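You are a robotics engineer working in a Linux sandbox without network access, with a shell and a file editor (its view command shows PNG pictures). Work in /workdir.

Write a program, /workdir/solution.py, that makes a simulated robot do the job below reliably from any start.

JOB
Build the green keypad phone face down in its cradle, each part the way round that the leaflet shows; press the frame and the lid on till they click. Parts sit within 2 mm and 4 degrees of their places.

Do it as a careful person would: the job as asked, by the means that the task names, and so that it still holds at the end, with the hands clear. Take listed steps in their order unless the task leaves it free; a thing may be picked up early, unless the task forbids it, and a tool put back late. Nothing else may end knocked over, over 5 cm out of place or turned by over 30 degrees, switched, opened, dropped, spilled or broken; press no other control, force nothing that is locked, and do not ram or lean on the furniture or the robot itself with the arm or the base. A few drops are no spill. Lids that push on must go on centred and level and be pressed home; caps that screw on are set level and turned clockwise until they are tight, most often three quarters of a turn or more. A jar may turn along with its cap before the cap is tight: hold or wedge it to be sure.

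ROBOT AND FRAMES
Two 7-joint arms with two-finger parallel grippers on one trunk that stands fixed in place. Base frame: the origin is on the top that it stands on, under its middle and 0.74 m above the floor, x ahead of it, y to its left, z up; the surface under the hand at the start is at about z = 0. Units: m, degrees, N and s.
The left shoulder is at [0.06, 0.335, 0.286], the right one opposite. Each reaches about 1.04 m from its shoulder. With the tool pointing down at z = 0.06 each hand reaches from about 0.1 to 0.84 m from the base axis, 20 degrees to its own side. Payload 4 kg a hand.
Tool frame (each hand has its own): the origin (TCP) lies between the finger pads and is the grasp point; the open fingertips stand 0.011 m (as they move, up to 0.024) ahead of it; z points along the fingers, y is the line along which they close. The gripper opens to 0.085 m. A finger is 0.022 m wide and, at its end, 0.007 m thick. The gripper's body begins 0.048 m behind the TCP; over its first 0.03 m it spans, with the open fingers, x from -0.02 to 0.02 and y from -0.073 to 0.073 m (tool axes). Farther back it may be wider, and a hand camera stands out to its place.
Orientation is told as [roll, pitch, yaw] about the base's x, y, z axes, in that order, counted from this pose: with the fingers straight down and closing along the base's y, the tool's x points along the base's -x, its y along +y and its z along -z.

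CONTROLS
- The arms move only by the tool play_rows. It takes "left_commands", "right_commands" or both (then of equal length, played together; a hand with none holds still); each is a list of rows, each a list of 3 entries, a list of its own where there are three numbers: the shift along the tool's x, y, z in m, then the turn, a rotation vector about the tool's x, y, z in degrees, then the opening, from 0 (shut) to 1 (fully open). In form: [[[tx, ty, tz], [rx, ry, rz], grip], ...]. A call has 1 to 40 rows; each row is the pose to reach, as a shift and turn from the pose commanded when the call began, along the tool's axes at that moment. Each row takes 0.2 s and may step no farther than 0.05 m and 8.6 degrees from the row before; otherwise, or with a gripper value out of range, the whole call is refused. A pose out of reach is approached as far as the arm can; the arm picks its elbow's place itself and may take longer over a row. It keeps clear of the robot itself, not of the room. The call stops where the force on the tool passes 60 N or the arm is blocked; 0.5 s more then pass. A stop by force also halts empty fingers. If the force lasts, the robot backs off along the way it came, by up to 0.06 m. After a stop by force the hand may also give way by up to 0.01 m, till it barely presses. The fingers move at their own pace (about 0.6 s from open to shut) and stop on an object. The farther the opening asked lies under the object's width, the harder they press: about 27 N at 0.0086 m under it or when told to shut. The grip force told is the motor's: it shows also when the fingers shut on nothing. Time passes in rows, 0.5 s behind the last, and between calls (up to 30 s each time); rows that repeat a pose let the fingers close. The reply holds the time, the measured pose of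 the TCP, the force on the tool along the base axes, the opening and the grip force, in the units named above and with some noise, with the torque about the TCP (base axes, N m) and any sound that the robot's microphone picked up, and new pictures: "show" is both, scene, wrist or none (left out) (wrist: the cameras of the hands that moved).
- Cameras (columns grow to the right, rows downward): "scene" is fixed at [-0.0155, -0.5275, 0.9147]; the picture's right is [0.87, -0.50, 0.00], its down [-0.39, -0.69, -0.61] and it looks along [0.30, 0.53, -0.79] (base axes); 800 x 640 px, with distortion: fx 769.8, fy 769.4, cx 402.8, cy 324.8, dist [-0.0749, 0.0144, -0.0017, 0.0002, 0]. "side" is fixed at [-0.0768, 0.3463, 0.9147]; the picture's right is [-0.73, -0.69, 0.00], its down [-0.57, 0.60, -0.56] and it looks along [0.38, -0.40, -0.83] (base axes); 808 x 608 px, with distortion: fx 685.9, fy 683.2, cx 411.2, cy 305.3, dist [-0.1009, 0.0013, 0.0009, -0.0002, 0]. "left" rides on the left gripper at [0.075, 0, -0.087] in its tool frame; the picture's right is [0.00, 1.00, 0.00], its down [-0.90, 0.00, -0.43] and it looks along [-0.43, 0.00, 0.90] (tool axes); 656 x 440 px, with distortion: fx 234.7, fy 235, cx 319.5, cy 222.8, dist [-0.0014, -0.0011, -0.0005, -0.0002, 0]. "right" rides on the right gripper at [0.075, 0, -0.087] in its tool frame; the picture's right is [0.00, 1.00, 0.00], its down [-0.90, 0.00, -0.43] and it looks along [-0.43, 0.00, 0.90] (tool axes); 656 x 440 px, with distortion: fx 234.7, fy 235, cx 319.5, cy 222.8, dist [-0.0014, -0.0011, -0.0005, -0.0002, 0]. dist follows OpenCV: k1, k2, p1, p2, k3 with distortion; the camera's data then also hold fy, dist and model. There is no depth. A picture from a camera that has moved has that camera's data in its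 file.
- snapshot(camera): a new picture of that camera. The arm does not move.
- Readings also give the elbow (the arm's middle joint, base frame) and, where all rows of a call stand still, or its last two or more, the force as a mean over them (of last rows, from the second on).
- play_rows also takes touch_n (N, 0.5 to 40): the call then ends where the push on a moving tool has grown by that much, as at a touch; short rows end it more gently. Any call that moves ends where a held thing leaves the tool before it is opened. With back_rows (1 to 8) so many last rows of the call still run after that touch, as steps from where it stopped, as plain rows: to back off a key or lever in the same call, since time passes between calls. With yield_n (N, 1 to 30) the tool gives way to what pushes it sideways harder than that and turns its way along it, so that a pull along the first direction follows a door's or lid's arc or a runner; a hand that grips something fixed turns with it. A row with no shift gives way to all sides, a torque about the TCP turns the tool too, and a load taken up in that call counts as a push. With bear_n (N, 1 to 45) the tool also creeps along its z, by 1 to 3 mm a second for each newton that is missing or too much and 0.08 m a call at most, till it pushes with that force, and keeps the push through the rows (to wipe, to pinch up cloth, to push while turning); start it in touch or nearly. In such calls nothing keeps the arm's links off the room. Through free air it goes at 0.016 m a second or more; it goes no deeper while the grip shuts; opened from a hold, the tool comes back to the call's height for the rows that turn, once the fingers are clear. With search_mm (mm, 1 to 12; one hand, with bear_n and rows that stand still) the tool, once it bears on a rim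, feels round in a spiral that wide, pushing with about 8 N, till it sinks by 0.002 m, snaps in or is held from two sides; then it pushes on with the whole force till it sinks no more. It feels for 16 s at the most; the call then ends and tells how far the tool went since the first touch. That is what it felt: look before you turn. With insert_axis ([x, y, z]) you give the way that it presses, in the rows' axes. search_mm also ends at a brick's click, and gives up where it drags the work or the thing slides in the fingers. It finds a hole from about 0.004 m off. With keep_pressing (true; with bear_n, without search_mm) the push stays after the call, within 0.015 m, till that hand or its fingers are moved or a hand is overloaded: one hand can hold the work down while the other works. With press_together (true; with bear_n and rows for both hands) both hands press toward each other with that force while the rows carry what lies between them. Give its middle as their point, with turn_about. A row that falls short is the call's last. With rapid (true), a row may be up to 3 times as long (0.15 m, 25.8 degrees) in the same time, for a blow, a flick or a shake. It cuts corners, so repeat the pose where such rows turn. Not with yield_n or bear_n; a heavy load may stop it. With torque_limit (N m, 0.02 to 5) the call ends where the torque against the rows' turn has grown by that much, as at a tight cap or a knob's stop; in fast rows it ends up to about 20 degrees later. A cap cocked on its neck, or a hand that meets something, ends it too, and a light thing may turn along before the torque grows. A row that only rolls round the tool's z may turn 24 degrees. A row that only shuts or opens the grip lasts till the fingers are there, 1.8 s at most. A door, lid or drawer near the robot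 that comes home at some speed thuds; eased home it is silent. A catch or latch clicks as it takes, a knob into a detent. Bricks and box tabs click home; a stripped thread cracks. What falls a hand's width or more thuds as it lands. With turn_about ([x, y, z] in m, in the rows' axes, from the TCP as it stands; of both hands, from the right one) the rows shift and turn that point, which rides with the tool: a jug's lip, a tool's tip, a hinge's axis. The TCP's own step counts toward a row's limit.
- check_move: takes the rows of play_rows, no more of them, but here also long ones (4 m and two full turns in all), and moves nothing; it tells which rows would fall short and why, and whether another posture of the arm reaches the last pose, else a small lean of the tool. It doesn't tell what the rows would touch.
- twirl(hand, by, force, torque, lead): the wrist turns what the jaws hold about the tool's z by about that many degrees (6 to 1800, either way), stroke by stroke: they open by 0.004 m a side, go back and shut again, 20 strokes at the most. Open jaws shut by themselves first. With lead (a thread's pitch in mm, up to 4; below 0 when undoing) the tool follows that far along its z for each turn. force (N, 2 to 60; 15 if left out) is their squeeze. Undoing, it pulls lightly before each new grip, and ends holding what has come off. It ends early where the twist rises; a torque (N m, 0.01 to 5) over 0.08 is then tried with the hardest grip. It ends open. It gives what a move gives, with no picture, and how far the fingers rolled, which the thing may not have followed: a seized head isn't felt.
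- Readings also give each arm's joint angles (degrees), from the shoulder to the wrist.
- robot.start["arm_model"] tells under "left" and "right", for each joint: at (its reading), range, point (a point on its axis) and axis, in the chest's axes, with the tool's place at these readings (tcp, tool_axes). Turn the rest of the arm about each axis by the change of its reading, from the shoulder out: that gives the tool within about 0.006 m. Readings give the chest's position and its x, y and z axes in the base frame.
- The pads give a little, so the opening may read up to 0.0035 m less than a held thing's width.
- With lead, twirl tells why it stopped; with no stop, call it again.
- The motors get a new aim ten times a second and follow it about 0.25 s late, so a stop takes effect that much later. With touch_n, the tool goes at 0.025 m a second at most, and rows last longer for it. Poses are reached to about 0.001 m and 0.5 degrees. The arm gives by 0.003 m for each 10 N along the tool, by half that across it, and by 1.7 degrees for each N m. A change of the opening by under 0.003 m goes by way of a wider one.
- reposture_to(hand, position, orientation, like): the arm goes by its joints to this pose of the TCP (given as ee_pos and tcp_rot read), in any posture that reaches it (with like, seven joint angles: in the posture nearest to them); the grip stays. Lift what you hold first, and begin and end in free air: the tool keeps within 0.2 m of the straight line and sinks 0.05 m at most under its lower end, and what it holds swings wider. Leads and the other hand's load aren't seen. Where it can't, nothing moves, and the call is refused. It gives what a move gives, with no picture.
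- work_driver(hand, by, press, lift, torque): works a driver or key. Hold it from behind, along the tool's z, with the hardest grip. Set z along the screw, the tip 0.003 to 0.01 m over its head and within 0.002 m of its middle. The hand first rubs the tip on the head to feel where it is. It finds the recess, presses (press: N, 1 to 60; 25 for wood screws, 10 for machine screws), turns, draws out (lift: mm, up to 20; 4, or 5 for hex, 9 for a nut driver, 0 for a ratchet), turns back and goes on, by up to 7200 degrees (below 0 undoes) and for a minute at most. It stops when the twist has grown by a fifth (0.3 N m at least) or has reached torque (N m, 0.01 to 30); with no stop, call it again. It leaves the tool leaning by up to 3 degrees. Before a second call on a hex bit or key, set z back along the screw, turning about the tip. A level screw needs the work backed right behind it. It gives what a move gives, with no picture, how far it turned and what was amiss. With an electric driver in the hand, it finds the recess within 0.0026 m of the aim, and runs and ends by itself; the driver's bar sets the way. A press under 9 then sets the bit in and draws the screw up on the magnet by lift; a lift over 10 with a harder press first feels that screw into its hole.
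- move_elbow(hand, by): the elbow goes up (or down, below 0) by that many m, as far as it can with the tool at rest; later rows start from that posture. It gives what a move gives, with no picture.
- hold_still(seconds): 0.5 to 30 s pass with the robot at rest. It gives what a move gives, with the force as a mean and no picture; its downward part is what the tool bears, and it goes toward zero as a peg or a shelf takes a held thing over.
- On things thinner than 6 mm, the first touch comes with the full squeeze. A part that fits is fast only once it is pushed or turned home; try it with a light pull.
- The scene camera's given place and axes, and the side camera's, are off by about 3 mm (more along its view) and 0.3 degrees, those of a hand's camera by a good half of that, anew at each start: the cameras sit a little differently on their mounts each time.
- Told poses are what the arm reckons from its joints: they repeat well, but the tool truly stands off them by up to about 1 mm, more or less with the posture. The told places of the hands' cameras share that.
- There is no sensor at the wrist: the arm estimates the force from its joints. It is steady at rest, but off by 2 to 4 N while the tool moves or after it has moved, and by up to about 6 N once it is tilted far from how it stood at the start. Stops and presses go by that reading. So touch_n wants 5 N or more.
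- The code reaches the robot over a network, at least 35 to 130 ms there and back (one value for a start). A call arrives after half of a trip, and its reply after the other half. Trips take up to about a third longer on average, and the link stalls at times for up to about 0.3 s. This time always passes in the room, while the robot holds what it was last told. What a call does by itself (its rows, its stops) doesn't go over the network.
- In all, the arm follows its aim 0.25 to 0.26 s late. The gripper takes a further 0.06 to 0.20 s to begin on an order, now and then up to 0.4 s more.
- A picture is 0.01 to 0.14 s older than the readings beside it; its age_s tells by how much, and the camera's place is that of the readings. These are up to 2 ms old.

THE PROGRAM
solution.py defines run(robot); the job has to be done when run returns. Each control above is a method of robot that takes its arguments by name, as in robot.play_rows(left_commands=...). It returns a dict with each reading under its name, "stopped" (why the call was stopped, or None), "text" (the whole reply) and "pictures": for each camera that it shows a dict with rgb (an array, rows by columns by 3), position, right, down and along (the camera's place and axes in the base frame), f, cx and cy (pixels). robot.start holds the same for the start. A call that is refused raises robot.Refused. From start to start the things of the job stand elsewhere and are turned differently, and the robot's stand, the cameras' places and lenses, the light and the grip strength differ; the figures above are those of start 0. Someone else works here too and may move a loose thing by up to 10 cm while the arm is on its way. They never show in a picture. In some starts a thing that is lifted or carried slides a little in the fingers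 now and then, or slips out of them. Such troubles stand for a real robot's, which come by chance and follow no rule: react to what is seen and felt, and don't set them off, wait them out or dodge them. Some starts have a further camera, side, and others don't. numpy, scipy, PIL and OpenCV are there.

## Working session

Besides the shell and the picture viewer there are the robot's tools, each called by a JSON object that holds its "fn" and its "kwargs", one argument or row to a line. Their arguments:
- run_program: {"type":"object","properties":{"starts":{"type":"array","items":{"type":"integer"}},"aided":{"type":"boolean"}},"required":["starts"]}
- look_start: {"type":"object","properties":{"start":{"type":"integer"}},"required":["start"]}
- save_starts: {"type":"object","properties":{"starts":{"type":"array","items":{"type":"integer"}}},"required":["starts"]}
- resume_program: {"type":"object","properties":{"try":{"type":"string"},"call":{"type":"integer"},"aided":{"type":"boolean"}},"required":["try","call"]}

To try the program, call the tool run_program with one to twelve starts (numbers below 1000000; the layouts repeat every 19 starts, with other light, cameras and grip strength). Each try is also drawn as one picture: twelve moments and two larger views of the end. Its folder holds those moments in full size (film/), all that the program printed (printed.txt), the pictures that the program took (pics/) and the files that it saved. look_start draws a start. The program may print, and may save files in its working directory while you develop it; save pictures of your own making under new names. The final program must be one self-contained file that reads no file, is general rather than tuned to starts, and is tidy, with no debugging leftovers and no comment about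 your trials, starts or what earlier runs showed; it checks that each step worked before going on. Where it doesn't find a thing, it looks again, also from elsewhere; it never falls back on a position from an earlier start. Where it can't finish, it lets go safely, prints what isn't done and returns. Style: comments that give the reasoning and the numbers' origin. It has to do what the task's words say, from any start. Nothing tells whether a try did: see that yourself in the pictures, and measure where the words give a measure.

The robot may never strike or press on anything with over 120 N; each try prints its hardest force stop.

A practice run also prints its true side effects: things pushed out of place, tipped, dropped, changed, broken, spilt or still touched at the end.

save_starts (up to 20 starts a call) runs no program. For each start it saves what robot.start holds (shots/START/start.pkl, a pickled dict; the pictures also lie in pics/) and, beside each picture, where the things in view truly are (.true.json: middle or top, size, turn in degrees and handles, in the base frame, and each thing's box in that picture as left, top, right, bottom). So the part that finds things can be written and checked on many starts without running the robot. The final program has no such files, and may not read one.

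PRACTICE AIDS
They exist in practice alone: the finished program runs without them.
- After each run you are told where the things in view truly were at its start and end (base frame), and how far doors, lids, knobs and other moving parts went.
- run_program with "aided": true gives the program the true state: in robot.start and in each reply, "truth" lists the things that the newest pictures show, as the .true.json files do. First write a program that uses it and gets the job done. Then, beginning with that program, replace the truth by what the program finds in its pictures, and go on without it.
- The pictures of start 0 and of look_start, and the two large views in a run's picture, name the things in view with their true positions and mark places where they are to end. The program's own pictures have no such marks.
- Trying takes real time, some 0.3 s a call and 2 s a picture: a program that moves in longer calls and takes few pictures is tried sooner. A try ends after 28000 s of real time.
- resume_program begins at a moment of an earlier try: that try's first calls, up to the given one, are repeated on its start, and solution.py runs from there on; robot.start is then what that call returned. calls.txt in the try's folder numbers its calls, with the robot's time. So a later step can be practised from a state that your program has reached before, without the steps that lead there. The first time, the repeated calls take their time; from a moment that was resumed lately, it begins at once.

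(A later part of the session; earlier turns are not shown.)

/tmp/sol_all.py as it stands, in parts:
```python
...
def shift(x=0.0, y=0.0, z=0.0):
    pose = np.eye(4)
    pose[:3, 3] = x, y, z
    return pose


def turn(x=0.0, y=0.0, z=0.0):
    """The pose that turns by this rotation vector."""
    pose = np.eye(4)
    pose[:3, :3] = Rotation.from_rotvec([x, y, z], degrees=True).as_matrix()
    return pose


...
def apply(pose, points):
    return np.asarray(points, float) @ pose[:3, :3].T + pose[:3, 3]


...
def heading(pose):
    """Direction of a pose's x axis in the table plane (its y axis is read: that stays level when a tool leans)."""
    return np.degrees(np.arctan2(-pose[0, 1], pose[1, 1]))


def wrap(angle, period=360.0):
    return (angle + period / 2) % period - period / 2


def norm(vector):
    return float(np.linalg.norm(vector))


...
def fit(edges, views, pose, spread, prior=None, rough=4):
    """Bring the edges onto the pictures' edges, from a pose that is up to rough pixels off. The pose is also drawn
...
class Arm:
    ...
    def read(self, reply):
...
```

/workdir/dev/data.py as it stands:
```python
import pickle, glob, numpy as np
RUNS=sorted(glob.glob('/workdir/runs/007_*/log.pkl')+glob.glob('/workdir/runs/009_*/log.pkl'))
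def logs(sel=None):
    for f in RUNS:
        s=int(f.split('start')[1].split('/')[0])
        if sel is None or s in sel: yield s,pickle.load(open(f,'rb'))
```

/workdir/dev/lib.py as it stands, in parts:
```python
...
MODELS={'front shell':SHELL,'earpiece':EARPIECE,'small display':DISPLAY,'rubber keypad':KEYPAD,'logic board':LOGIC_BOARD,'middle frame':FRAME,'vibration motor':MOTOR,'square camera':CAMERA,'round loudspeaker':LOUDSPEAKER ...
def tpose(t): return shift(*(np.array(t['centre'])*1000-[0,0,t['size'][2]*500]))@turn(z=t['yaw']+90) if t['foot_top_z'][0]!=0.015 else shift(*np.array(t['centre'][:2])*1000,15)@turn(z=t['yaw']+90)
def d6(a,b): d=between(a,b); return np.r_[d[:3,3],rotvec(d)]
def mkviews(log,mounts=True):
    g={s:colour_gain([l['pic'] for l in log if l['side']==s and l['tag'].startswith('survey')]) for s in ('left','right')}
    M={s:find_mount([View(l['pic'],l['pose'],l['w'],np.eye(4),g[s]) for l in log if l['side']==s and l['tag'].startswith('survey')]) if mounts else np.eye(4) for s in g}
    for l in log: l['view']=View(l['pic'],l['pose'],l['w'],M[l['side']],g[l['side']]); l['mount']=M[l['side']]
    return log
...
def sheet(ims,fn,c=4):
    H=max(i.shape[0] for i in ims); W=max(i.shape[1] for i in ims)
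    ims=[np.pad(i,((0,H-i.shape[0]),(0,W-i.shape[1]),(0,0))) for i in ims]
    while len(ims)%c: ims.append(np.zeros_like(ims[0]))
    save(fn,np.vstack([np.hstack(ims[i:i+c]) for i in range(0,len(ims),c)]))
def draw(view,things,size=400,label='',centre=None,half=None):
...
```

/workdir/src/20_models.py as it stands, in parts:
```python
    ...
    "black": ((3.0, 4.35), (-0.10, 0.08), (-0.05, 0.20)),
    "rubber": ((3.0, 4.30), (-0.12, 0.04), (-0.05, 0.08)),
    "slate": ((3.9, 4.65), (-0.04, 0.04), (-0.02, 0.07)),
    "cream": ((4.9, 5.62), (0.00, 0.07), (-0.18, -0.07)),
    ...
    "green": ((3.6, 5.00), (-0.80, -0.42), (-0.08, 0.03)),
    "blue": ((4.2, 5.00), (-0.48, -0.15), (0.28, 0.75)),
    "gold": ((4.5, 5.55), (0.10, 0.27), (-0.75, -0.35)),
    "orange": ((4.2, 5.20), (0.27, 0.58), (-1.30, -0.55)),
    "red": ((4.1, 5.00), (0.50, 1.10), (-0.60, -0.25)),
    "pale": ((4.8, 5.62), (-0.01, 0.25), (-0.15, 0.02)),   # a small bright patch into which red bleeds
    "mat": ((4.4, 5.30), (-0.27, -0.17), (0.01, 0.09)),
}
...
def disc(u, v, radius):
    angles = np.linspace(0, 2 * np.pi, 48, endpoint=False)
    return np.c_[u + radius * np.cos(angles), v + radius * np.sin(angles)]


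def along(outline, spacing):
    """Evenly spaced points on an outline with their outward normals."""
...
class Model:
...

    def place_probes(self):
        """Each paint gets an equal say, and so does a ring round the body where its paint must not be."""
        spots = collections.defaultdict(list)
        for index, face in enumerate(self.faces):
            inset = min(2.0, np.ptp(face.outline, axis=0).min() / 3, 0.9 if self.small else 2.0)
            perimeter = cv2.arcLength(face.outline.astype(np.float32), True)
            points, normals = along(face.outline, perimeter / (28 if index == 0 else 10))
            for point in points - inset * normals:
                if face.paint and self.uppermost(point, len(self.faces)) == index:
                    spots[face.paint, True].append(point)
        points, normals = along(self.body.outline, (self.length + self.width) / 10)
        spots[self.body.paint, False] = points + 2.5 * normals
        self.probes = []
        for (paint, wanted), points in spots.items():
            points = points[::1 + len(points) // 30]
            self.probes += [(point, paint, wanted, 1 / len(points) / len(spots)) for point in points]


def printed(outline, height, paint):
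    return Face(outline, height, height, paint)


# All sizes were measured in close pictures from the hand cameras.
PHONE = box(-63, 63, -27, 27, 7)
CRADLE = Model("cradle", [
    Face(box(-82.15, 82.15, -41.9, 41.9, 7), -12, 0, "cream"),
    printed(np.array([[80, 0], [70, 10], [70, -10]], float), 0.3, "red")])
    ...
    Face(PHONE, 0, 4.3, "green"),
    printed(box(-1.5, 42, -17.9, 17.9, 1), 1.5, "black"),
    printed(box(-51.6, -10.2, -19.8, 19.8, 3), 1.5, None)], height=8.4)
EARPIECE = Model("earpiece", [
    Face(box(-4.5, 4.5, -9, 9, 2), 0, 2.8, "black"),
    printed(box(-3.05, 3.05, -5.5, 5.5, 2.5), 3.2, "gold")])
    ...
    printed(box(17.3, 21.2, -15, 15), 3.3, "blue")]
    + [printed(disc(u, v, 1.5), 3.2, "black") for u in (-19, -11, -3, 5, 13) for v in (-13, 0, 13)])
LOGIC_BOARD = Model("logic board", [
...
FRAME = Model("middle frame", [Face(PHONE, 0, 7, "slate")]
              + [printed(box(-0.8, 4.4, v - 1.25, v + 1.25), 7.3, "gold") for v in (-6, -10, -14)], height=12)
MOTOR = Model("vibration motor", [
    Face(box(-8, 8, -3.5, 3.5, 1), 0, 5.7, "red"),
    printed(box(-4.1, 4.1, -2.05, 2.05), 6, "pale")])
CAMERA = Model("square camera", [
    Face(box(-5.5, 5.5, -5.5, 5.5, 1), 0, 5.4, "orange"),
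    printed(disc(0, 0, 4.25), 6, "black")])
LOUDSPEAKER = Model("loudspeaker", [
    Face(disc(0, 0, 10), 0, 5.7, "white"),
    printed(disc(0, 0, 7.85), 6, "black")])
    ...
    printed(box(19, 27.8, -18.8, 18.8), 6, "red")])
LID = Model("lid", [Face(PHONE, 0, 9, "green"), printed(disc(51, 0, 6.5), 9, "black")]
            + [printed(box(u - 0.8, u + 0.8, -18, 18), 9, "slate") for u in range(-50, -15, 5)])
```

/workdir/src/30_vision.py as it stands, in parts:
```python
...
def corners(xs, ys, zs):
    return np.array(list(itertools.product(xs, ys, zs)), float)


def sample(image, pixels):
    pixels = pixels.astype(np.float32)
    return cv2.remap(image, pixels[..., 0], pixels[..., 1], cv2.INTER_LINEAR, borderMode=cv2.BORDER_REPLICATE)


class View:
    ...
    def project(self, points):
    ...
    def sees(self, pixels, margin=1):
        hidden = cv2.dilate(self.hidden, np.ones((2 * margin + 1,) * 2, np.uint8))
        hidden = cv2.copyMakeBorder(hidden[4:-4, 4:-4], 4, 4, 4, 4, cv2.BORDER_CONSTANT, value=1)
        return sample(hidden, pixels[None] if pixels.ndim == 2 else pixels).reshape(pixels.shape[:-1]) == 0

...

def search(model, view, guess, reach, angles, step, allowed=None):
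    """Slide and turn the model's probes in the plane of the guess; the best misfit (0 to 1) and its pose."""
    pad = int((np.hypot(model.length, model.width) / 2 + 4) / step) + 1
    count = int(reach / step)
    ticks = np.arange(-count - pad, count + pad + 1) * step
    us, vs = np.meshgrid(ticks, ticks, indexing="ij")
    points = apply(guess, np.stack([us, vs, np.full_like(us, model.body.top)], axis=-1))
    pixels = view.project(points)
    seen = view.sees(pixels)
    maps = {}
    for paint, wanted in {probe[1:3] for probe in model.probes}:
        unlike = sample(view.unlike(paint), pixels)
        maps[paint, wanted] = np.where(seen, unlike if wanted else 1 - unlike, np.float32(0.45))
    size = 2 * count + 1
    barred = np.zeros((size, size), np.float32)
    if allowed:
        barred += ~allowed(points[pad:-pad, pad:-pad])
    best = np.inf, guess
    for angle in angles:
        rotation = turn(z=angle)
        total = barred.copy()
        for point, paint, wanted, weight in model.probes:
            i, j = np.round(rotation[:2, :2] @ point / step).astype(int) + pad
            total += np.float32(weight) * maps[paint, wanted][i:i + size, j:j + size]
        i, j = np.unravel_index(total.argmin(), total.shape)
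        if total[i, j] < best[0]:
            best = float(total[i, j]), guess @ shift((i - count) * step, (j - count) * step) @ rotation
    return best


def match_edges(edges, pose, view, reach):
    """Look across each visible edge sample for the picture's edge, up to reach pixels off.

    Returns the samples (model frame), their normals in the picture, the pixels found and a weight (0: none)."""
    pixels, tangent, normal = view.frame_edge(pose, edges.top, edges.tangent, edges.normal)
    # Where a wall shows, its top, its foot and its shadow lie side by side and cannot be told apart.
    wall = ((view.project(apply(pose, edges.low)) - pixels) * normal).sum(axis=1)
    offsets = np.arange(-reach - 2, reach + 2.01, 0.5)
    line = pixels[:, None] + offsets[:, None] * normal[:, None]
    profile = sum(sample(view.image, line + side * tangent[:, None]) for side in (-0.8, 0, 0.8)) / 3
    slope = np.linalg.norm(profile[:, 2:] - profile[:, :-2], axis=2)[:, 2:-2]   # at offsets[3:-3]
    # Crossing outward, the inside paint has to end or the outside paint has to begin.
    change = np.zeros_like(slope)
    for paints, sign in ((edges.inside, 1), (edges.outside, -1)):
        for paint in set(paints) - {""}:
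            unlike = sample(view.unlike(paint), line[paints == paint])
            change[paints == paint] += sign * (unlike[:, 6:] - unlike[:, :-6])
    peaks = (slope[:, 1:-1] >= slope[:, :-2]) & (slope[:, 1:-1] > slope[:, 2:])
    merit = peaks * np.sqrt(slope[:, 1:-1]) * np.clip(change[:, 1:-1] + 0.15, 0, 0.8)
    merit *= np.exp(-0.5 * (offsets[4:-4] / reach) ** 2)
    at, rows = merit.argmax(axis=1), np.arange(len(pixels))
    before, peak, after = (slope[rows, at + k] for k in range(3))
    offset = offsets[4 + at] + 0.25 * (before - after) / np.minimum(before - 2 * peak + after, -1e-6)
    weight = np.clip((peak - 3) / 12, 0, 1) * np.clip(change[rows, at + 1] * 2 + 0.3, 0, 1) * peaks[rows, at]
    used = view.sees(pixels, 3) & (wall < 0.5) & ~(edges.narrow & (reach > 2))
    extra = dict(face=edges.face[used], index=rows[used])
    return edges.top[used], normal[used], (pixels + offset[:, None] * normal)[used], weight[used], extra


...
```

View /workdir/out/a.png

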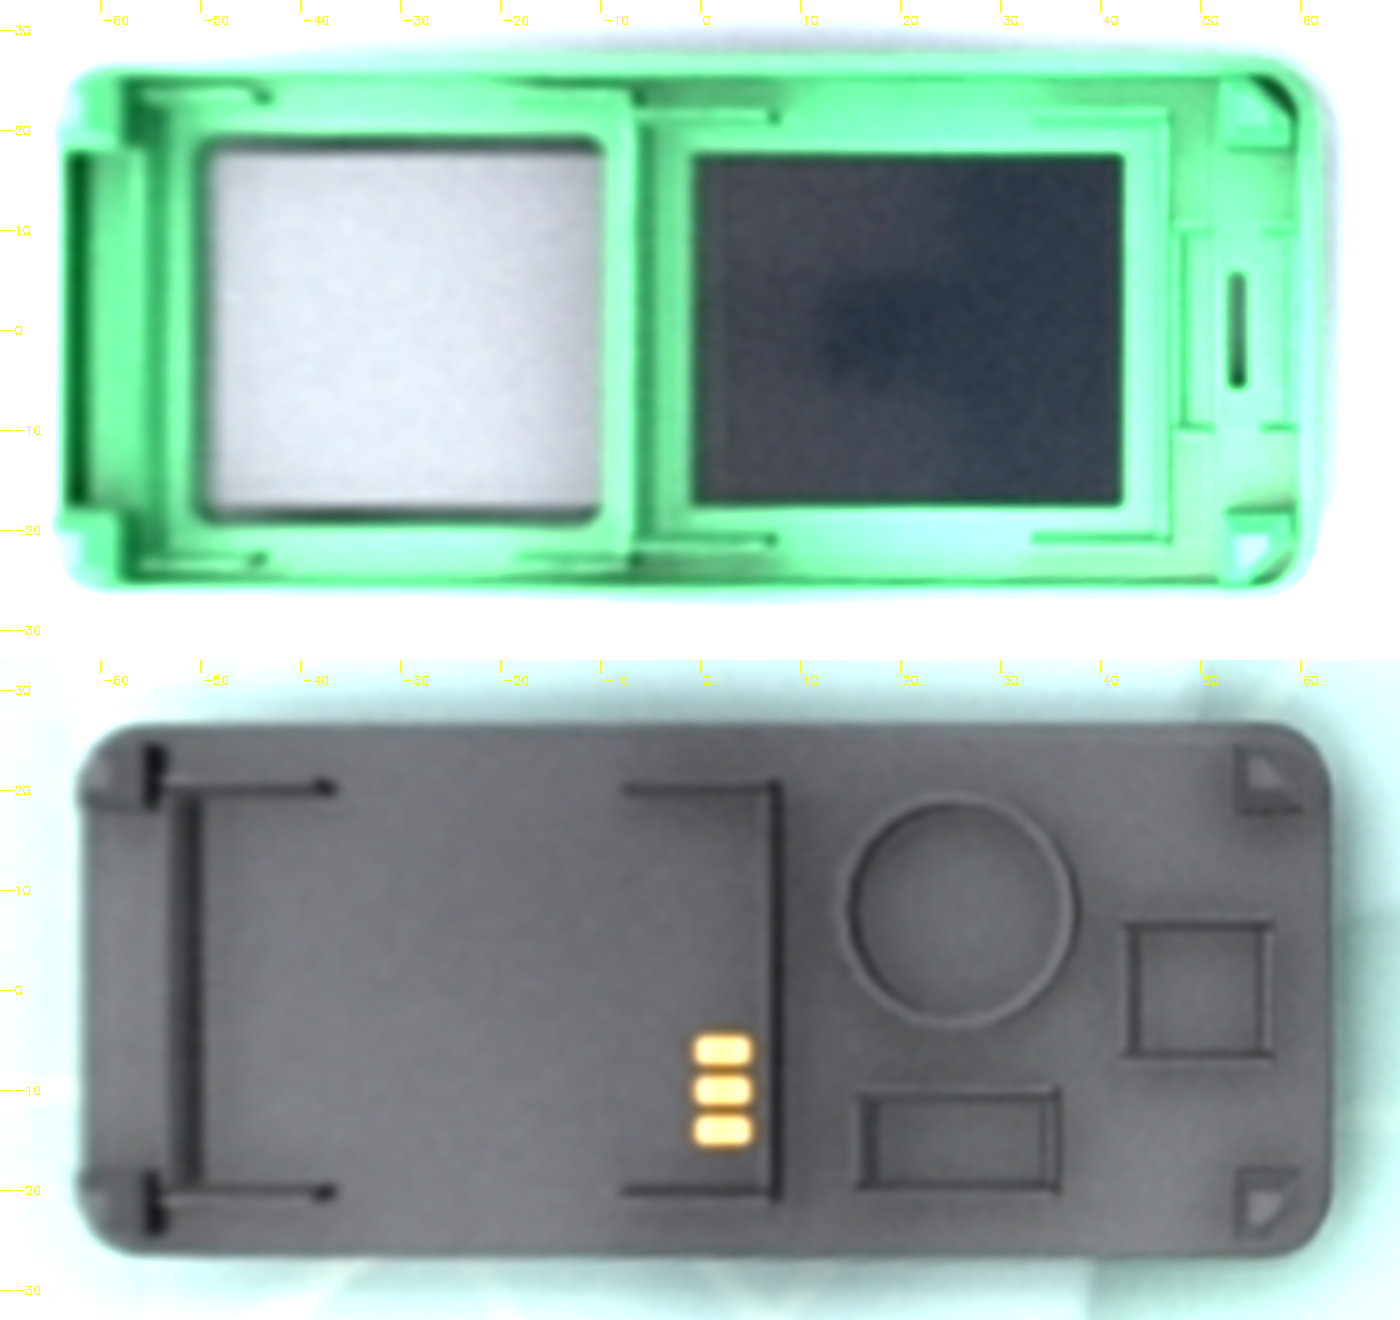

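```bash
cd /workdir; python - <<'EOF'
s=open('src/30_vision.py').read()
a=s.index('def search('); b=s.index('def match_edges')
s=s[:a]+'''def search(model, views, guess, reach, angles, step, allowed=None):
    """Slide and turn the model's probes in the plane of the guess; the best misfit (0 to 1) and its pose."""
    pad = int((np.hypot(model.length, model.width) / 2 + 4) / step) + 1
    count = int(reach / step)
    ticks = np.arange(-count - pad, count + pad + 1) * step
    us, vs = np.meshgrid(ticks, ticks, indexing="ij")
    points = apply(guess, np.stack([us, vs, np.full_like(us, model.body.top)], axis=-1))
    pixels = [view.project(points) for view in views]
    # A spot that no view shows counts as undecided.
    shown = [view.sees(spots).astype(np.float32) for view, spots in zip(views, pixels)]
    maps = {}
    for paint in {probe[1] for probe in model.probes}:
        unlike = sum(seen * sample(view.unlike(paint), spots) for view, spots, seen in zip(views, pixels, shown))
        maps[paint, True] = (unlike + 0.005) / (sum(shown) + 0.01)
        maps[paint, False] = 1 - maps[paint, True]
    size = 2 * count + 1
    barred = np.zeros((size, size), np.float32)
    if allowed:
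        barred += ~allowed(points[pad:-pad, pad:-pad])
    best = np.inf, guess
    for angle in angles:
        rotation = turn(z=angle)
        total = barred.copy()
        for point, paint, wanted, weight in model.probes:
            i, j = np.round(rotation[:2, :2] @ point / step).astype(int) + pad
            total += np.float32(weight) * maps[paint, wanted][i:i + size, j:j + size]
        i, j = np.unravel_index(total.argmin(), total.shape)
        if total[i, j] < best[0]:
            best = float(total[i, j]), guess @ shift((i - count) * step, (j - count) * step) @ rotation
    return best


'''+s[b:]
s+='''

def find_leaflet(views, cradle):
    """The leaflet's foot as the line x = a + b y: mat or a parts board lie before it and paper behind it."""
    ys = cradle[1, 3] + np.arange(-200, 201, 8)
    xs = cradle[0, 3] + np.arange(60, 300, 2)
    points = corners(xs, ys, [0]).reshape(len(xs), len(ys), 3)
    paper = []
    for view in views:
        pixels = view.project(points)
        paper.append(np.where(view.sees(pixels), 1 - sample(view.unlike("paper"), pixels), 0.0))
    paper = np.max(paper, axis=0).astype(np.float32)
    begins = np.zeros_like(paper)
    begins[4:-4] = sum(paper[4 + k:len(xs) - 4 + k] - paper[4 - k:len(xs) - 4 - k] for k in (1, 2, 3, 4)) / 4
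    columns = np.broadcast_to(np.arange(len(ys)), paper.shape)
    lines = []
    for slope in np.arange(-0.3, 0.301, 0.01):
        rows = np.arange(len(xs))[:, None] + slope * (ys - cradle[1, 3]) / 2
        score = sample(begins, np.stack([columns, rows], axis=-1)).mean(axis=1)
        lines.append((score.max(), xs[score.argmax()] - slope * cradle[1, 3], slope))
    return max(lines)
'''
open('src/30_vision.py','w').write(s)
s=open('src/20_models.py').read()
s=s.replace('''    "mat": (''','''    "paper": ((4.3, 5.62), (-0.01, 0.07), (-0.14, -0.02)),
    "mat": (''')
open('src/20_models.py','w').write(s)
EOF
cat > dev/h1.py <<'EOF'
from lib import *
SYM={EARPIECE:180,MOTOR:180,CAMERA:90,LOUDSPEAKER:1}
R=collections.defaultdict(list)
for s,log in logs():
    mkviews(log); sv=[l for l in log if l['tag'].startswith('survey')]; T=sv[-1]['truth']; vs=[l['view'] for l in sv]
    t0=time.time(); c,cr=min((search(CRADLE,[v],shift(330,0,12),200,np.arange(-180,180,5),3.0) for v in vs),key=lambda x:x[0]); t1=time.time()
    sc,a,b=find_leaflet(vs,cr); lf=T['keypad phone leaflet']
    print(s,'cradle %.2f'%c,cr[:2,3],'leaflet %.2f'%sc,'%.1f %.1f'%(a+b*lf['centre'][1]*1000-lf['centre'][0]*1000,np.degrees(np.arctan(-b))-lf['yaw']-90),'%.1f s'%(t1-t0),end=' ')
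    for n,m in MODELS.items():
        P=tpose(T[n]); z=3 if m in (FRAME,LID) else 15; t0=time.time()
        ok=lambda p:(p[...,0]<a+b*p[...,1])&(p[...,0]>0)&(abs(p[...,1]+70)<490)
        near=lambda p:np.linalg.norm(p[...,:2]-P[:2,3],axis=-1)<14+m.length/3
        step=1.25 if m.small else 2.5; ang=np.arange(0,SYM.get(m,360),15 if m.small else 6)
        ctr=lambda v:shift(270,v.camera[1,3],z)
        tr=min((search(m,[v],shift(*P[:2,3],z),14,ang,step) for v in vs),key=lambda x:x[0])
        fa=min((search(m,[v],ctr(v),270,ang,step,lambda p:ok(p)&~near(p)) for v in vs),key=lambda x:x[0])
        R[n].append((tr[0],fa[0],time.time()-t0,abs(wrap(heading(tr[1])-heading(P),SYM.get(m,360)))))
        if fa[0]<tr[0]+0.06: print('!',n[-8:],'%.2f %.2f'%(tr[0],fa[0]),fa[1][:2,3].round(),P[:2,3].round(),end='')
    print()
for n,r in R.items(): r=np.array(r); print('%-18s true %.2f..%.2f false %.2f..%.2f  t %.1f ang %d'%(n,r[:,0].min(),r[:,0].max(),r[:,1].min(),r[:,1].max(),r[:,2].mean(),r[:,3].max()))
EOF
time python dev/h1.py
```

```text
1 cradle 0.15 [351.  78.] leaflet 0.82 -92.0 -0.3 0.2 s ! earpiece 0.26 0.28 [294. 267.] [ 263. -125.]! r keypad 0.45 0.38 [370.  -3.] [189. 341.]! on motor 0.25 0.28 [414.  73.] [ 267. -181.]! e camera 0.50 0.33 [416.  -2.] [ 311. -178.]! tery lid 0.48 0.25 [300. 350.] [ 115. -149.]
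12 cradle 0.21 [ 351. -120.] leaflet 0.68 -96.3 -0.6 0.2 s ! earpiece 0.28 0.29 [259.  47.] [ 166. -309.]! r keypad 0.37 0.36 [275.  42.] [145. 105.]! le frame 0.42 0.30 [248.  36.] [ 123. -454.]! on motor 0.26 0.26 [ 426. -110.] [ 160. -365.]! e camera 0.49 0.33 [66.  8.] [ 205. -370.]!  battery 0.44 0.30 [310. 324.] [ 193. -250.]! tery lid 0.48 0.25 [ 138. -449.] [ 284. -457.]
15 cradle 0.10 [ 348. -120.] leaflet 0.89 -94.0 -0.0 0.2 s ! r keypad 0.39 0.39 [338. 416.] [228. 140.]! le frame 0.30 0.30 [320.  53.] [ 168. -447.]! e camera 0.46 0.33 [15. 40.] [ 275. -385.]! tery lid 0.41 0.26 [ 178. -434.] [ 219. -137.]
18 cradle 0.17 [300. -69.] leaflet 0.84 -94.8 0.4 0.2 s ! earpiece 0.35 0.29 [210.  87.] [ 215. -212.]! e camera 0.33 0.32 [15. 44.] [ 252. -274.]! dspeaker 0.29 0.33 [32. 35.] [ 260. -218.]! tery lid 0.42 0.25 [252. 165.] [ 372. -312.]
4 cradle 0.15 [300. -72.] leaflet 0.82 -94.0 -0.0 0.2 s ! earpiece 0.36 0.30 [261.  91.] [ 200. -259.]! r keypad 0.43 0.41 [365. 108.] [139. 125.]! le frame 0.26 0.27 [255.  73.] [ 378. -213.]! on motor 0.24 0.28 [376. -61.] [ 200. -315.]! e camera 0.47 0.33 [ 244. -262.] [ 245. -315.]! dspeaker 0.35 0.33 [286. 183.] [ 245. -259.]! tery lid 0.46 0.25 [ 370. -210.] [  54. -152.]
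8 cradle 0.18 [351.  81.] leaflet 0.87 -93.0 0.6 0.2 s ! earpiece 0.29 0.31 [368. 192.] [ 249. -160.]! r keypad 0.38 0.35 [460. 173.] [271. 269.]! on motor 0.23 0.29 [414.  74.] [ 269. -213.]! e camera 0.50 0.33 [428. 300.] [ 311. -197.]! tery lid 0.48 0.25 [138.  63.] [ 439. -154.]
0 cradle 0.13 [351. -21.] leaflet 0.81 -92.5 0.6 0.2 s ! earpiece 0.29 0.29 [310. 150.] [ 262. -206.]! r keypad 0.34 0.36 [380. 151.] [218. 224.]! on motor 0.33 0.27 [414. -25.] [ 259. -262.]! e camera 0.37 0.33 [190.  -3.] [ 303. -264.]! tery lid 0.49 0.23 [328. 238.] [ 428. -349.]
10 cradle 0.17 [351.  78.] leaflet 0.80 -95.6 -0.1 0.2 s ! earpiece 0.27 0.29 [292. 264.] [ 190. -109.]! on motor 0.26 0.29 [425.  86.] [ 181. -164.]! e camera 0.49 0.33 [220.  88.] [ 225. -171.]! tery lid 0.33 0.24 [318. 344.] [ 321. -270.]
14 cradle 0.18 [351.  78.] leaflet 0.84 -93.3 0.4 0.2 s ! nt shell 0.28 0.31 [ 198. -236.] [293. 279.]! r keypad 0.37 0.36 [272. 144.] [172. 246.]! le frame 0.29 0.30 [270. 184.] [ 183. -239.]! e camera 0.49 0.32 [ 215. -222.] [ 260. -141.]! tery lid 0.36 0.27 [278. 276.] [ 387. -149.]
23 cradle 0.10 [300. -69.] leaflet 0.81 -94.0 -0.0 0.2 s ! earpiece 0.37 0.30 [261.  90.] [ 200. -259.]! r keypad 0.42 0.41 [310. 107.] [139. 125.]! le frame 0.24 0.30 [255.  75.] [ 378. -213.]! on motor 0.28 0.27 [376. -60.] [ 200. -315.]! e camera 0.42 0.33 [292. 182.] [ 245. -315.]! dspeaker 0.38 0.33 [ 430. -205.] [ 245. -259.]! tery lid 0.45 0.25 [ 370. -209.] [  54. -152.]
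31 cradle 0.20 [ 351. -120.] leaflet 0.66 -96.3 -0.6 0.2 s ! earpiece 0.27 0.31 [259.  47.] [ 166. -309.]! r keypad 0.47 0.38 [245.  29.] [145. 105.]! on motor 0.26 0.29 [ 425. -108.] [ 160. -365.]! e camera 0.45 0.33 [305. 129.] [ 205. -370.]!  battery 0.35 0.31 [312. 325.] [ 193. -250.]! tery lid 0.46 0.26 [ 128. -441.] [ 284. -456.]
5 cradle 0.18 [351. -21.] leaflet 0.70 -95.2 -0.3 0.2 s ! earpiece 0.30 0.28 [301. 162.] [ 223. -184.]! r keypad 0.35 0.38 [372. 148.] [182. 218.]! on motor 0.43 0.27 [424. -13.] [ 220. -240.]! e camera 0.45 0.33 [312. 242.] [ 265. -242.]! dspeaker 0.31 0.33 [ 344. -140.] [ 268. -186.]! tery lid 0.44 0.24 [288. 248.] [ 192. -332.]
9 cradle 0.19 [351. -69.] leaflet 0.87 -93.0 0.1 0.2 s ! earpiece 0.24 0.27 [365. 106.] [ 212. -303.]! r keypad 0.35 0.41 [420. 173.] [273. 195.]! le frame 0.26 0.30 [348. 104.] [ 356. -249.]! on motor 0.24 0.27 [425. -60.] [ 213. -359.]! e camera 0.48 0.33 [ 360. -270.] [ 258. -358.]!  battery 0.41 0.30 [262. 413.] [ 231. -240.]! tery lid 0.48 0.25 [ 350. -253.] [ 349. -386.]
front shell        true 0.16..0.28 false 0.31..0.36  t 0.4 ang 179
earpiece           true 0.20..0.37 false 0.27..0.31  t 0.3 ang 60
small display      true 0.13..0.28 false 0.27..0.39  t 0.4 ang 9
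rubber keypad      true 0.26..0.47 false 0.35..0.42  t 0.6 ang 6
logic board        true 0.10..0.21 false 0.35..0.37  t 0.5 ang 3
middle frame       true 0.14..0.42 false 0.27..0.31  t 0.5 ang 4
vibration motor    true 0.16..0.43 false 0.26..0.29  t 0.3 ang 63
square camera      true 0.33..0.50 false 0.32..0.33  t 0.2 ang 30
round loudspeaker  true 0.14..0.38 false 0.32..0.33  t 0.1 ang 0
slim battery       true 0.08..0.44 false 0.26..0.39  t 0.4 ang 91
battery lid        true 0.33..0.49 false 0.23..0.27  t 0.6 ang 176
real	1m6.705s
user	1m4.665s
sys	0m1.048s
```

```bash
cd /workdir; cat > dev/h2.py <<'EOF'
from lib import *
from g8 import rect,grid
C=collections.defaultdict(list); ims=[]
for s,log in logs():
    mkviews(log); tags={l['tag']:l for l in log}
    for n,m in MODELS.items():
        if n not in tags or n+'/side' not in tags: continue
        l=tags[n]; T=tpose(l['truth'][n]); vs=[tags[n+k]['view'] for k in ('','/side')]
        c,p=search(m,vs,T,6,np.arange(-4,5,2),0.5 if m.small else 1.0); loose=m in (FRAME,LID)
        p,sup=fit(m.edges,vs,p,(5,5,3,0.2,0.2,5) if not loose else (5,5,5,5,5,5),rough=8 if loose else 4)
        if m is LID:
            print(s,'%.2f'%sup,d6(T,p),end='; ')
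            if len(ims)<6: ims.append(draw(vs[0],[(m,p)],480,str(s)))
        if sup<0.6: continue
        for v in vs:
            for pt,paint,want,w in m.probes:
                px=v.project(apply(p,[[*pt,m.body.top]]))
                if want and v.sees(px)[0]: C[m.name,paint].append([sample(ch,px[None])[0,0] for ch in v.colour]+[sample(v.unlike(paint),px[None])[0,0]])
print()
for k,a in C.items():
    a=np.array(a); q=np.percentile(a[:,:3],[3,50,97],axis=0); print('%-16s %-7s'%k,'%.2f'%a[:,3].mean(),q[:,0],q[:,1],q[:,2])
sheet(ims,'out/a.png',3)
EOF
rm -f out/a.png; python dev/h2.py
```

```text
1 0.98 [-1.85 -1.28 -0.77  0.26 -0.48 -0.56]; 12 0.94 [-0.3   0.12 -0.77  2.33  3.12  0.17]; 15 0.99 [-0.13  0.15 -0.1  -0.58  0.05 -0.68]; 18 0.95 [-1.43 -0.98 -0.46 -1.02  0.48 -0.45]; 4 0.96 [ 0.82  0.13  0.28  0.32 -0.65 -0.14]; 8 0.96 [-0.81  1.54 -0.48 -0.18 -0.67  0.16]; 0 0.86 [-0.43 -0.46 -0.05  2.46  3.42 -0.32]; 10 0.96 [-0.69 -0.37 -0.59 -2.32  2.65 -0.13]; 14 0.91 [-0.88 -0.11  0.72 -0.62 -0.73  0.07]; 23 0.96 [ 0.48  0.56 -0.67 -0.05 -0.15  0.02]; 31 0.97 [ 0.73  0.89 -0.57  2.19  3.51  0.32]; 5 0.97 [-0.88 -0.77 -1.95  0.58  0.05 -0.02]; 9 0.96 [-0.83 -0.57 -0.45  0.25 -0.54  0.09]; 
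front shell      green   0.01 [3.72 4.25 4.63] [-0.74 -0.57 -0.44] [-0.07 -0.03  0.01]
front shell      black   0.46 [3.59 3.82 4.12] [-0.49 -0.15  0.  ] [-0.04  0.05  0.15]
earpiece         black   0.41 [3.95 4.22 4.71] [-0.04  0.02  0.17] [-0.4  -0.02  0.07]
earpiece         gold    0.07 [4.63 4.93 5.46] [0.02 0.19 0.23] [-0.6  -0.54 -0.23]
display          white   0.00 [4.81 5.07 5.39] [0.   0.02 0.05] [-0.05 -0.03 -0.02]
display          orange  0.01 [4.43 4.61 4.82] [0.36 0.42 0.46] [-1.04 -0.79 -0.55]
keypad           white   0.02 [4.96 5.2  5.4 ] [-0.02  0.01  0.05] [-0.05 -0.03  0.04]
keypad           blue    0.06 [4.34 4.62 4.96] [-0.43 -0.34 -0.11] [0.19 0.51 0.6 ]
keypad           black   0.11 [3.89 4.17 4.64] [-0.02  0.02  0.06] [-0.08 -0.04  0.01]
logic board      blue    0.01 [4.22 4.48 4.86] [-0.4  -0.28 -0.14] [0.31 0.52 0.64]
logic board      gold    0.07 [4.84 5.17 5.42] [0.05 0.19 0.24] [-0.66 -0.61 -0.28]
logic board      white   0.07 [4.7  5.   5.25] [-0.02  0.02  0.06] [-0.05 -0.03  0.08]
middle frame     slate   0.01 [3.96 4.27 4.53] [-0.04 -0.01  0.02] [0.   0.03 0.06]
middle frame     gold    0.11 [4.43 4.86 5.52] [0.02 0.17 0.22] [-0.53 -0.43 -0.2 ]
vibration motor  red     0.28 [4.37 4.64 4.95] [0.26 0.56 0.84] [-0.45 -0.28 -0.13]
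vibration motor  pale    0.05 [4.91 5.15 5.58] [0.05 0.12 0.3 ] [-0.17 -0.08 -0.01]
square camera    orange  0.59 [4.21 4.58 4.98] [0.12 0.29 0.38] [-0.7  -0.42 -0.12]
square camera    black   0.61 [3.83 4.14 4.69] [0.04 0.16 0.26] [-0.35 -0.15  0.02]
loudspeaker      white   0.03 [4.77 5.08 5.44] [-0.01  0.01  0.04] [-0.04 -0.    0.02]
loudspeaker      black   0.13 [4.   4.26 4.65] [-0.01  0.01  0.04] [-0.03 -0.01  0.04]
battery          cream   0.05 [4.95 5.2  5.43] [0.02 0.04 0.25] [-0.24 -0.14 -0.1 ]
battery          red     0.00 [4.3  4.49 5.01] [0.54 0.87 0.98] [-0.55 -0.49 -0.3 ]
lid              green   0.00 [4.28 4.58 4.85] [-0.72 -0.64 -0.49] [-0.05 -0.02  0.01]
lid              black   0.13 [3.68 4.06 4.47] [-0.23 -0.06 -0.  ] [-0.02  0.01  0.03]
lid              slate   0.98 [4.02 4.31 4.5 ] [-0.57 -0.47 -0.33] [-0.04 -0.02  0.01]
```

View /workdir/out/a.png

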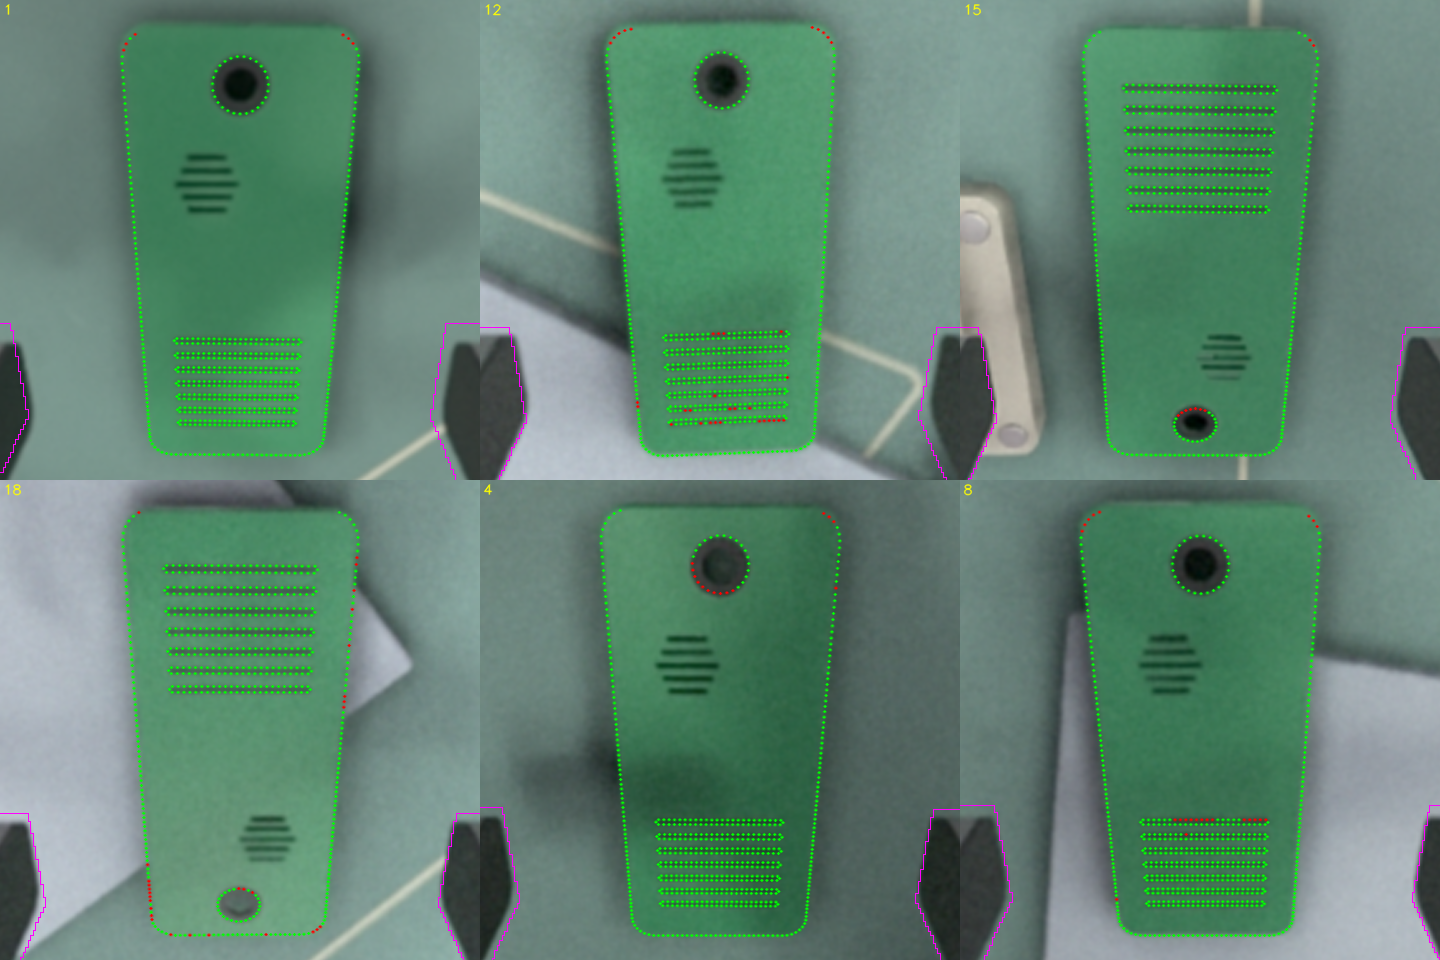

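```bash
cd /workdir; python - <<'EOF'
s=open('src/20_models.py').read()
a=s.index('    def place_probes'); b=s.index('def printed')
s=s[:a]+'''    def place_probes(self):
        """Groups of spots: one for each paint, and a ring round the body where its paint must not be.

        Colours bleed by about two pixels, so the spots keep 3 mm from borders where there is room for that."""
        cell = 0.25
        origin = self.body.outline.min(axis=0) - 1
        paints = np.zeros((np.ptp(self.body.outline, axis=0)[::-1] / cell + 9).astype(int), np.uint8)
        names = [None] + list(dict.fromkeys(face.paint for face in self.faces if face.paint))
        for face in self.faces:
            cv2.fillPoly(paints, [np.round((face.outline - origin) / cell).astype(np.int32)], names.index(face.paint))
        points, normals = along(self.body.outline, (self.length + self.width) / 12)
        self.probes = [(self.body.paint, False, points + (2.5 if self.small else 3.5) * normals)]
        for number, paint in enumerate(names[1:], 1):
            depth = cv2.distanceTransform((paints == number).astype(np.uint8), cv2.DIST_L2, 5) * cell
            spots = np.argwhere(depth >= min(3.0, 0.7 * depth.max()))[:, ::-1] * cell + origin
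            chosen = [spots[0]]
            gaps = np.full(len(spots), np.inf)
            for _ in range(10 if self.small or number > 1 else 28):   # each as far as can be from those before
                gaps = np.minimum(gaps, np.linalg.norm(spots - chosen[-1], axis=1))
                chosen.append(spots[gaps.argmax()])
            self.probes.append((paint, True, np.array(chosen)))


'''+s[b:]
s=s.replace('''    "rubber": ((3.0, 4.30), (-0.12, 0.04), (-0.05, 0.08)),
''','''    "glass": ((3.0, 4.60), (-0.30, 0.04), (-0.05, 0.20)),   # black that mirrors, amid green
    "dark": ((3.0, 4.50), (-0.04, 0.16), (-0.25, 0.12)),    # a narrow black into which gold or copper bleeds
''')
s=s.replace('''    "red": ((4.1, 5.00), (0.50, 1.10), (-0.60, -0.25)),
''','''    "copper": ((4.2, 5.05), (0.18, 0.42), (-0.80, -0.25)),
    "red": ((4.1, 5.00), (0.42, 1.10), (-0.60, -0.15)),
''')
s=s.replace('17.9, 1), 1.5, "black")','17.9, 1), 1.5, "glass")').replace('0, 2.8, "black")','0, 2.8, "dark")').replace('0, 5.4, "orange")','0, 5.4, "copper")').replace('4.25), 6, "black")','4.25), 6, "dark")')
s=s.replace('''printed(disc(51, 0, 6.5), 9, "black")]''','''printed(disc(51, 0, 6.5), 9, "glass")]''').replace('''-18, 18), 9, "slate")''','''-18, 18), 9, None)''')
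s=s.replace('''3.2, "black") for u in''','''3.2, None) for u in''')
s=s.replace('''"blue": ((4.2, 5.00), (-0.48, -0.15), (0.28, 0.75)),''','''"blue": ((4.2, 5.00), (-0.48, -0.12), (0.20, 0.75)),''').replace('''(0.10, 0.27), (-0.75, -0.35))''','''(0.08, 0.27), (-0.75, -0.28))''')
open('src/20_models.py','w').write(s)
s=open('src/30_vision.py').read()
s=s.replace("for paint in {probe[1] for probe in model.probes}:","for paint in {group[0] for group in model.probes}:")
a=s.index("        rotation = turn(z=angle)"); b=s.index("    return best")
s=s[:a]+'''        rotation = turn(z=angle)
        total = barred.copy()
        for paint, wanted, spots in model.probes:
            cells = np.round(spots @ rotation[:2, :2].T / step).astype(int) + pad
            misfit = sum(maps[paint, wanted][i:i + size, j:j + size] for i, j in cells) / len(cells)
            total += misfit ** 2 / len(model.probes)   # squared, so that no group can be made up for by the others
        i, j = np.unravel_index(total.argmin(), total.shape)
        if total[i, j] < best[0] ** 2:
            best = float(total[i, j]) ** 0.5, guess @ shift((i - count) * step, (j - count) * step) @ rotation
'''+s[b:]
open('src/30_vision.py','w').write(s)
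s=open('dev/h1.py').read()
s=s.replace("print(s,'cradle %.2f'%c,cr[:2,3],'leaflet %.2f'%sc,'%.1f %.1f'%(a+b*lf['centre'][1]*1000-lf['centre'][0]*1000,np.degrees(np.arctan(-b))-lf['yaw']-90),'%.1f s'%(t1-t0),end=' ')","print(s,'%.2f'%c,end=' ')")
open('dev/h1.py','w').write(s)
EOF
time python dev/h1.py
```

```text
1 0.04 ! r keypad 0.23 0.27 [332. 255.] [189. 341.]! tery lid 0.18 0.23 [318. 350.] [ 115. -149.]
12 0.08 ! le frame 0.35 0.40 [ 30. -11.] [ 123. -454.]!  battery 0.45 0.39 [172.  25.] [ 193. -250.]! tery lid 0.26 0.23 [270. 136.] [ 284. -457.]
15 0.04 
18 0.07 ! earpiece 0.27 0.27 [ 254. -271.] [ 215. -212.]
4 0.04 ! r keypad 0.25 0.30 [308.  93.] [139. 125.]! tery lid 0.20 0.25 [255. 181.] [  54. -152.]
8 0.06 ! r keypad 0.20 0.25 [418. 199.] [271. 269.]
0 0.04 
10 0.06 ! tery lid 0.17 0.22 [332. 341.] [ 321. -270.]
14 0.04 ! r keypad 0.19 0.22 [328. 191.] [172. 246.]
23 0.03 ! earpiece 0.31 0.26 [ 246. -311.] [ 200. -259.]
31 0.07 ! r keypad 0.29 0.28 [300.  47.] [145. 105.]!  battery 0.34 0.39 [538. 412.] [ 193. -250.]
5 0.05 ! on motor 0.44 0.27 [422. -10.] [ 220. -240.]! e camera 0.29 0.31 [ 329. -144.] [ 265. -242.]
9 0.05 
front shell        true 0.03..0.12 false 0.30..0.36  t 0.3 ang 3
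earpiece           true 0.11..0.31 false 0.26..0.35  t 0.2 ang 75
small display      true 0.16..0.25 false 0.27..0.41  t 0.3 ang 6
rubber keypad      true 0.16..0.29 false 0.22..0.32  t 0.3 ang 4
logic board        true 0.11..0.20 false 0.40..0.45  t 0.3 ang 3
middle frame       true 0.09..0.35 false 0.38..0.41  t 0.3 ang 5
vibration motor    true 0.04..0.44 false 0.23..0.27  t 0.2 ang 48
square camera      true 0.06..0.29 false 0.26..0.37  t 0.1 ang 15
round loudspeaker  true 0.16..0.36 false 0.42..0.44  t 0.1 ang 0
slim battery       true 0.07..0.45 false 0.33..0.43  t 0.3 ang 7
battery lid        true 0.05..0.26 false 0.20..0.28  t 0.3 ang 5
real	0m45.853s
user	0m45.232s
sys	0m0.953s
```

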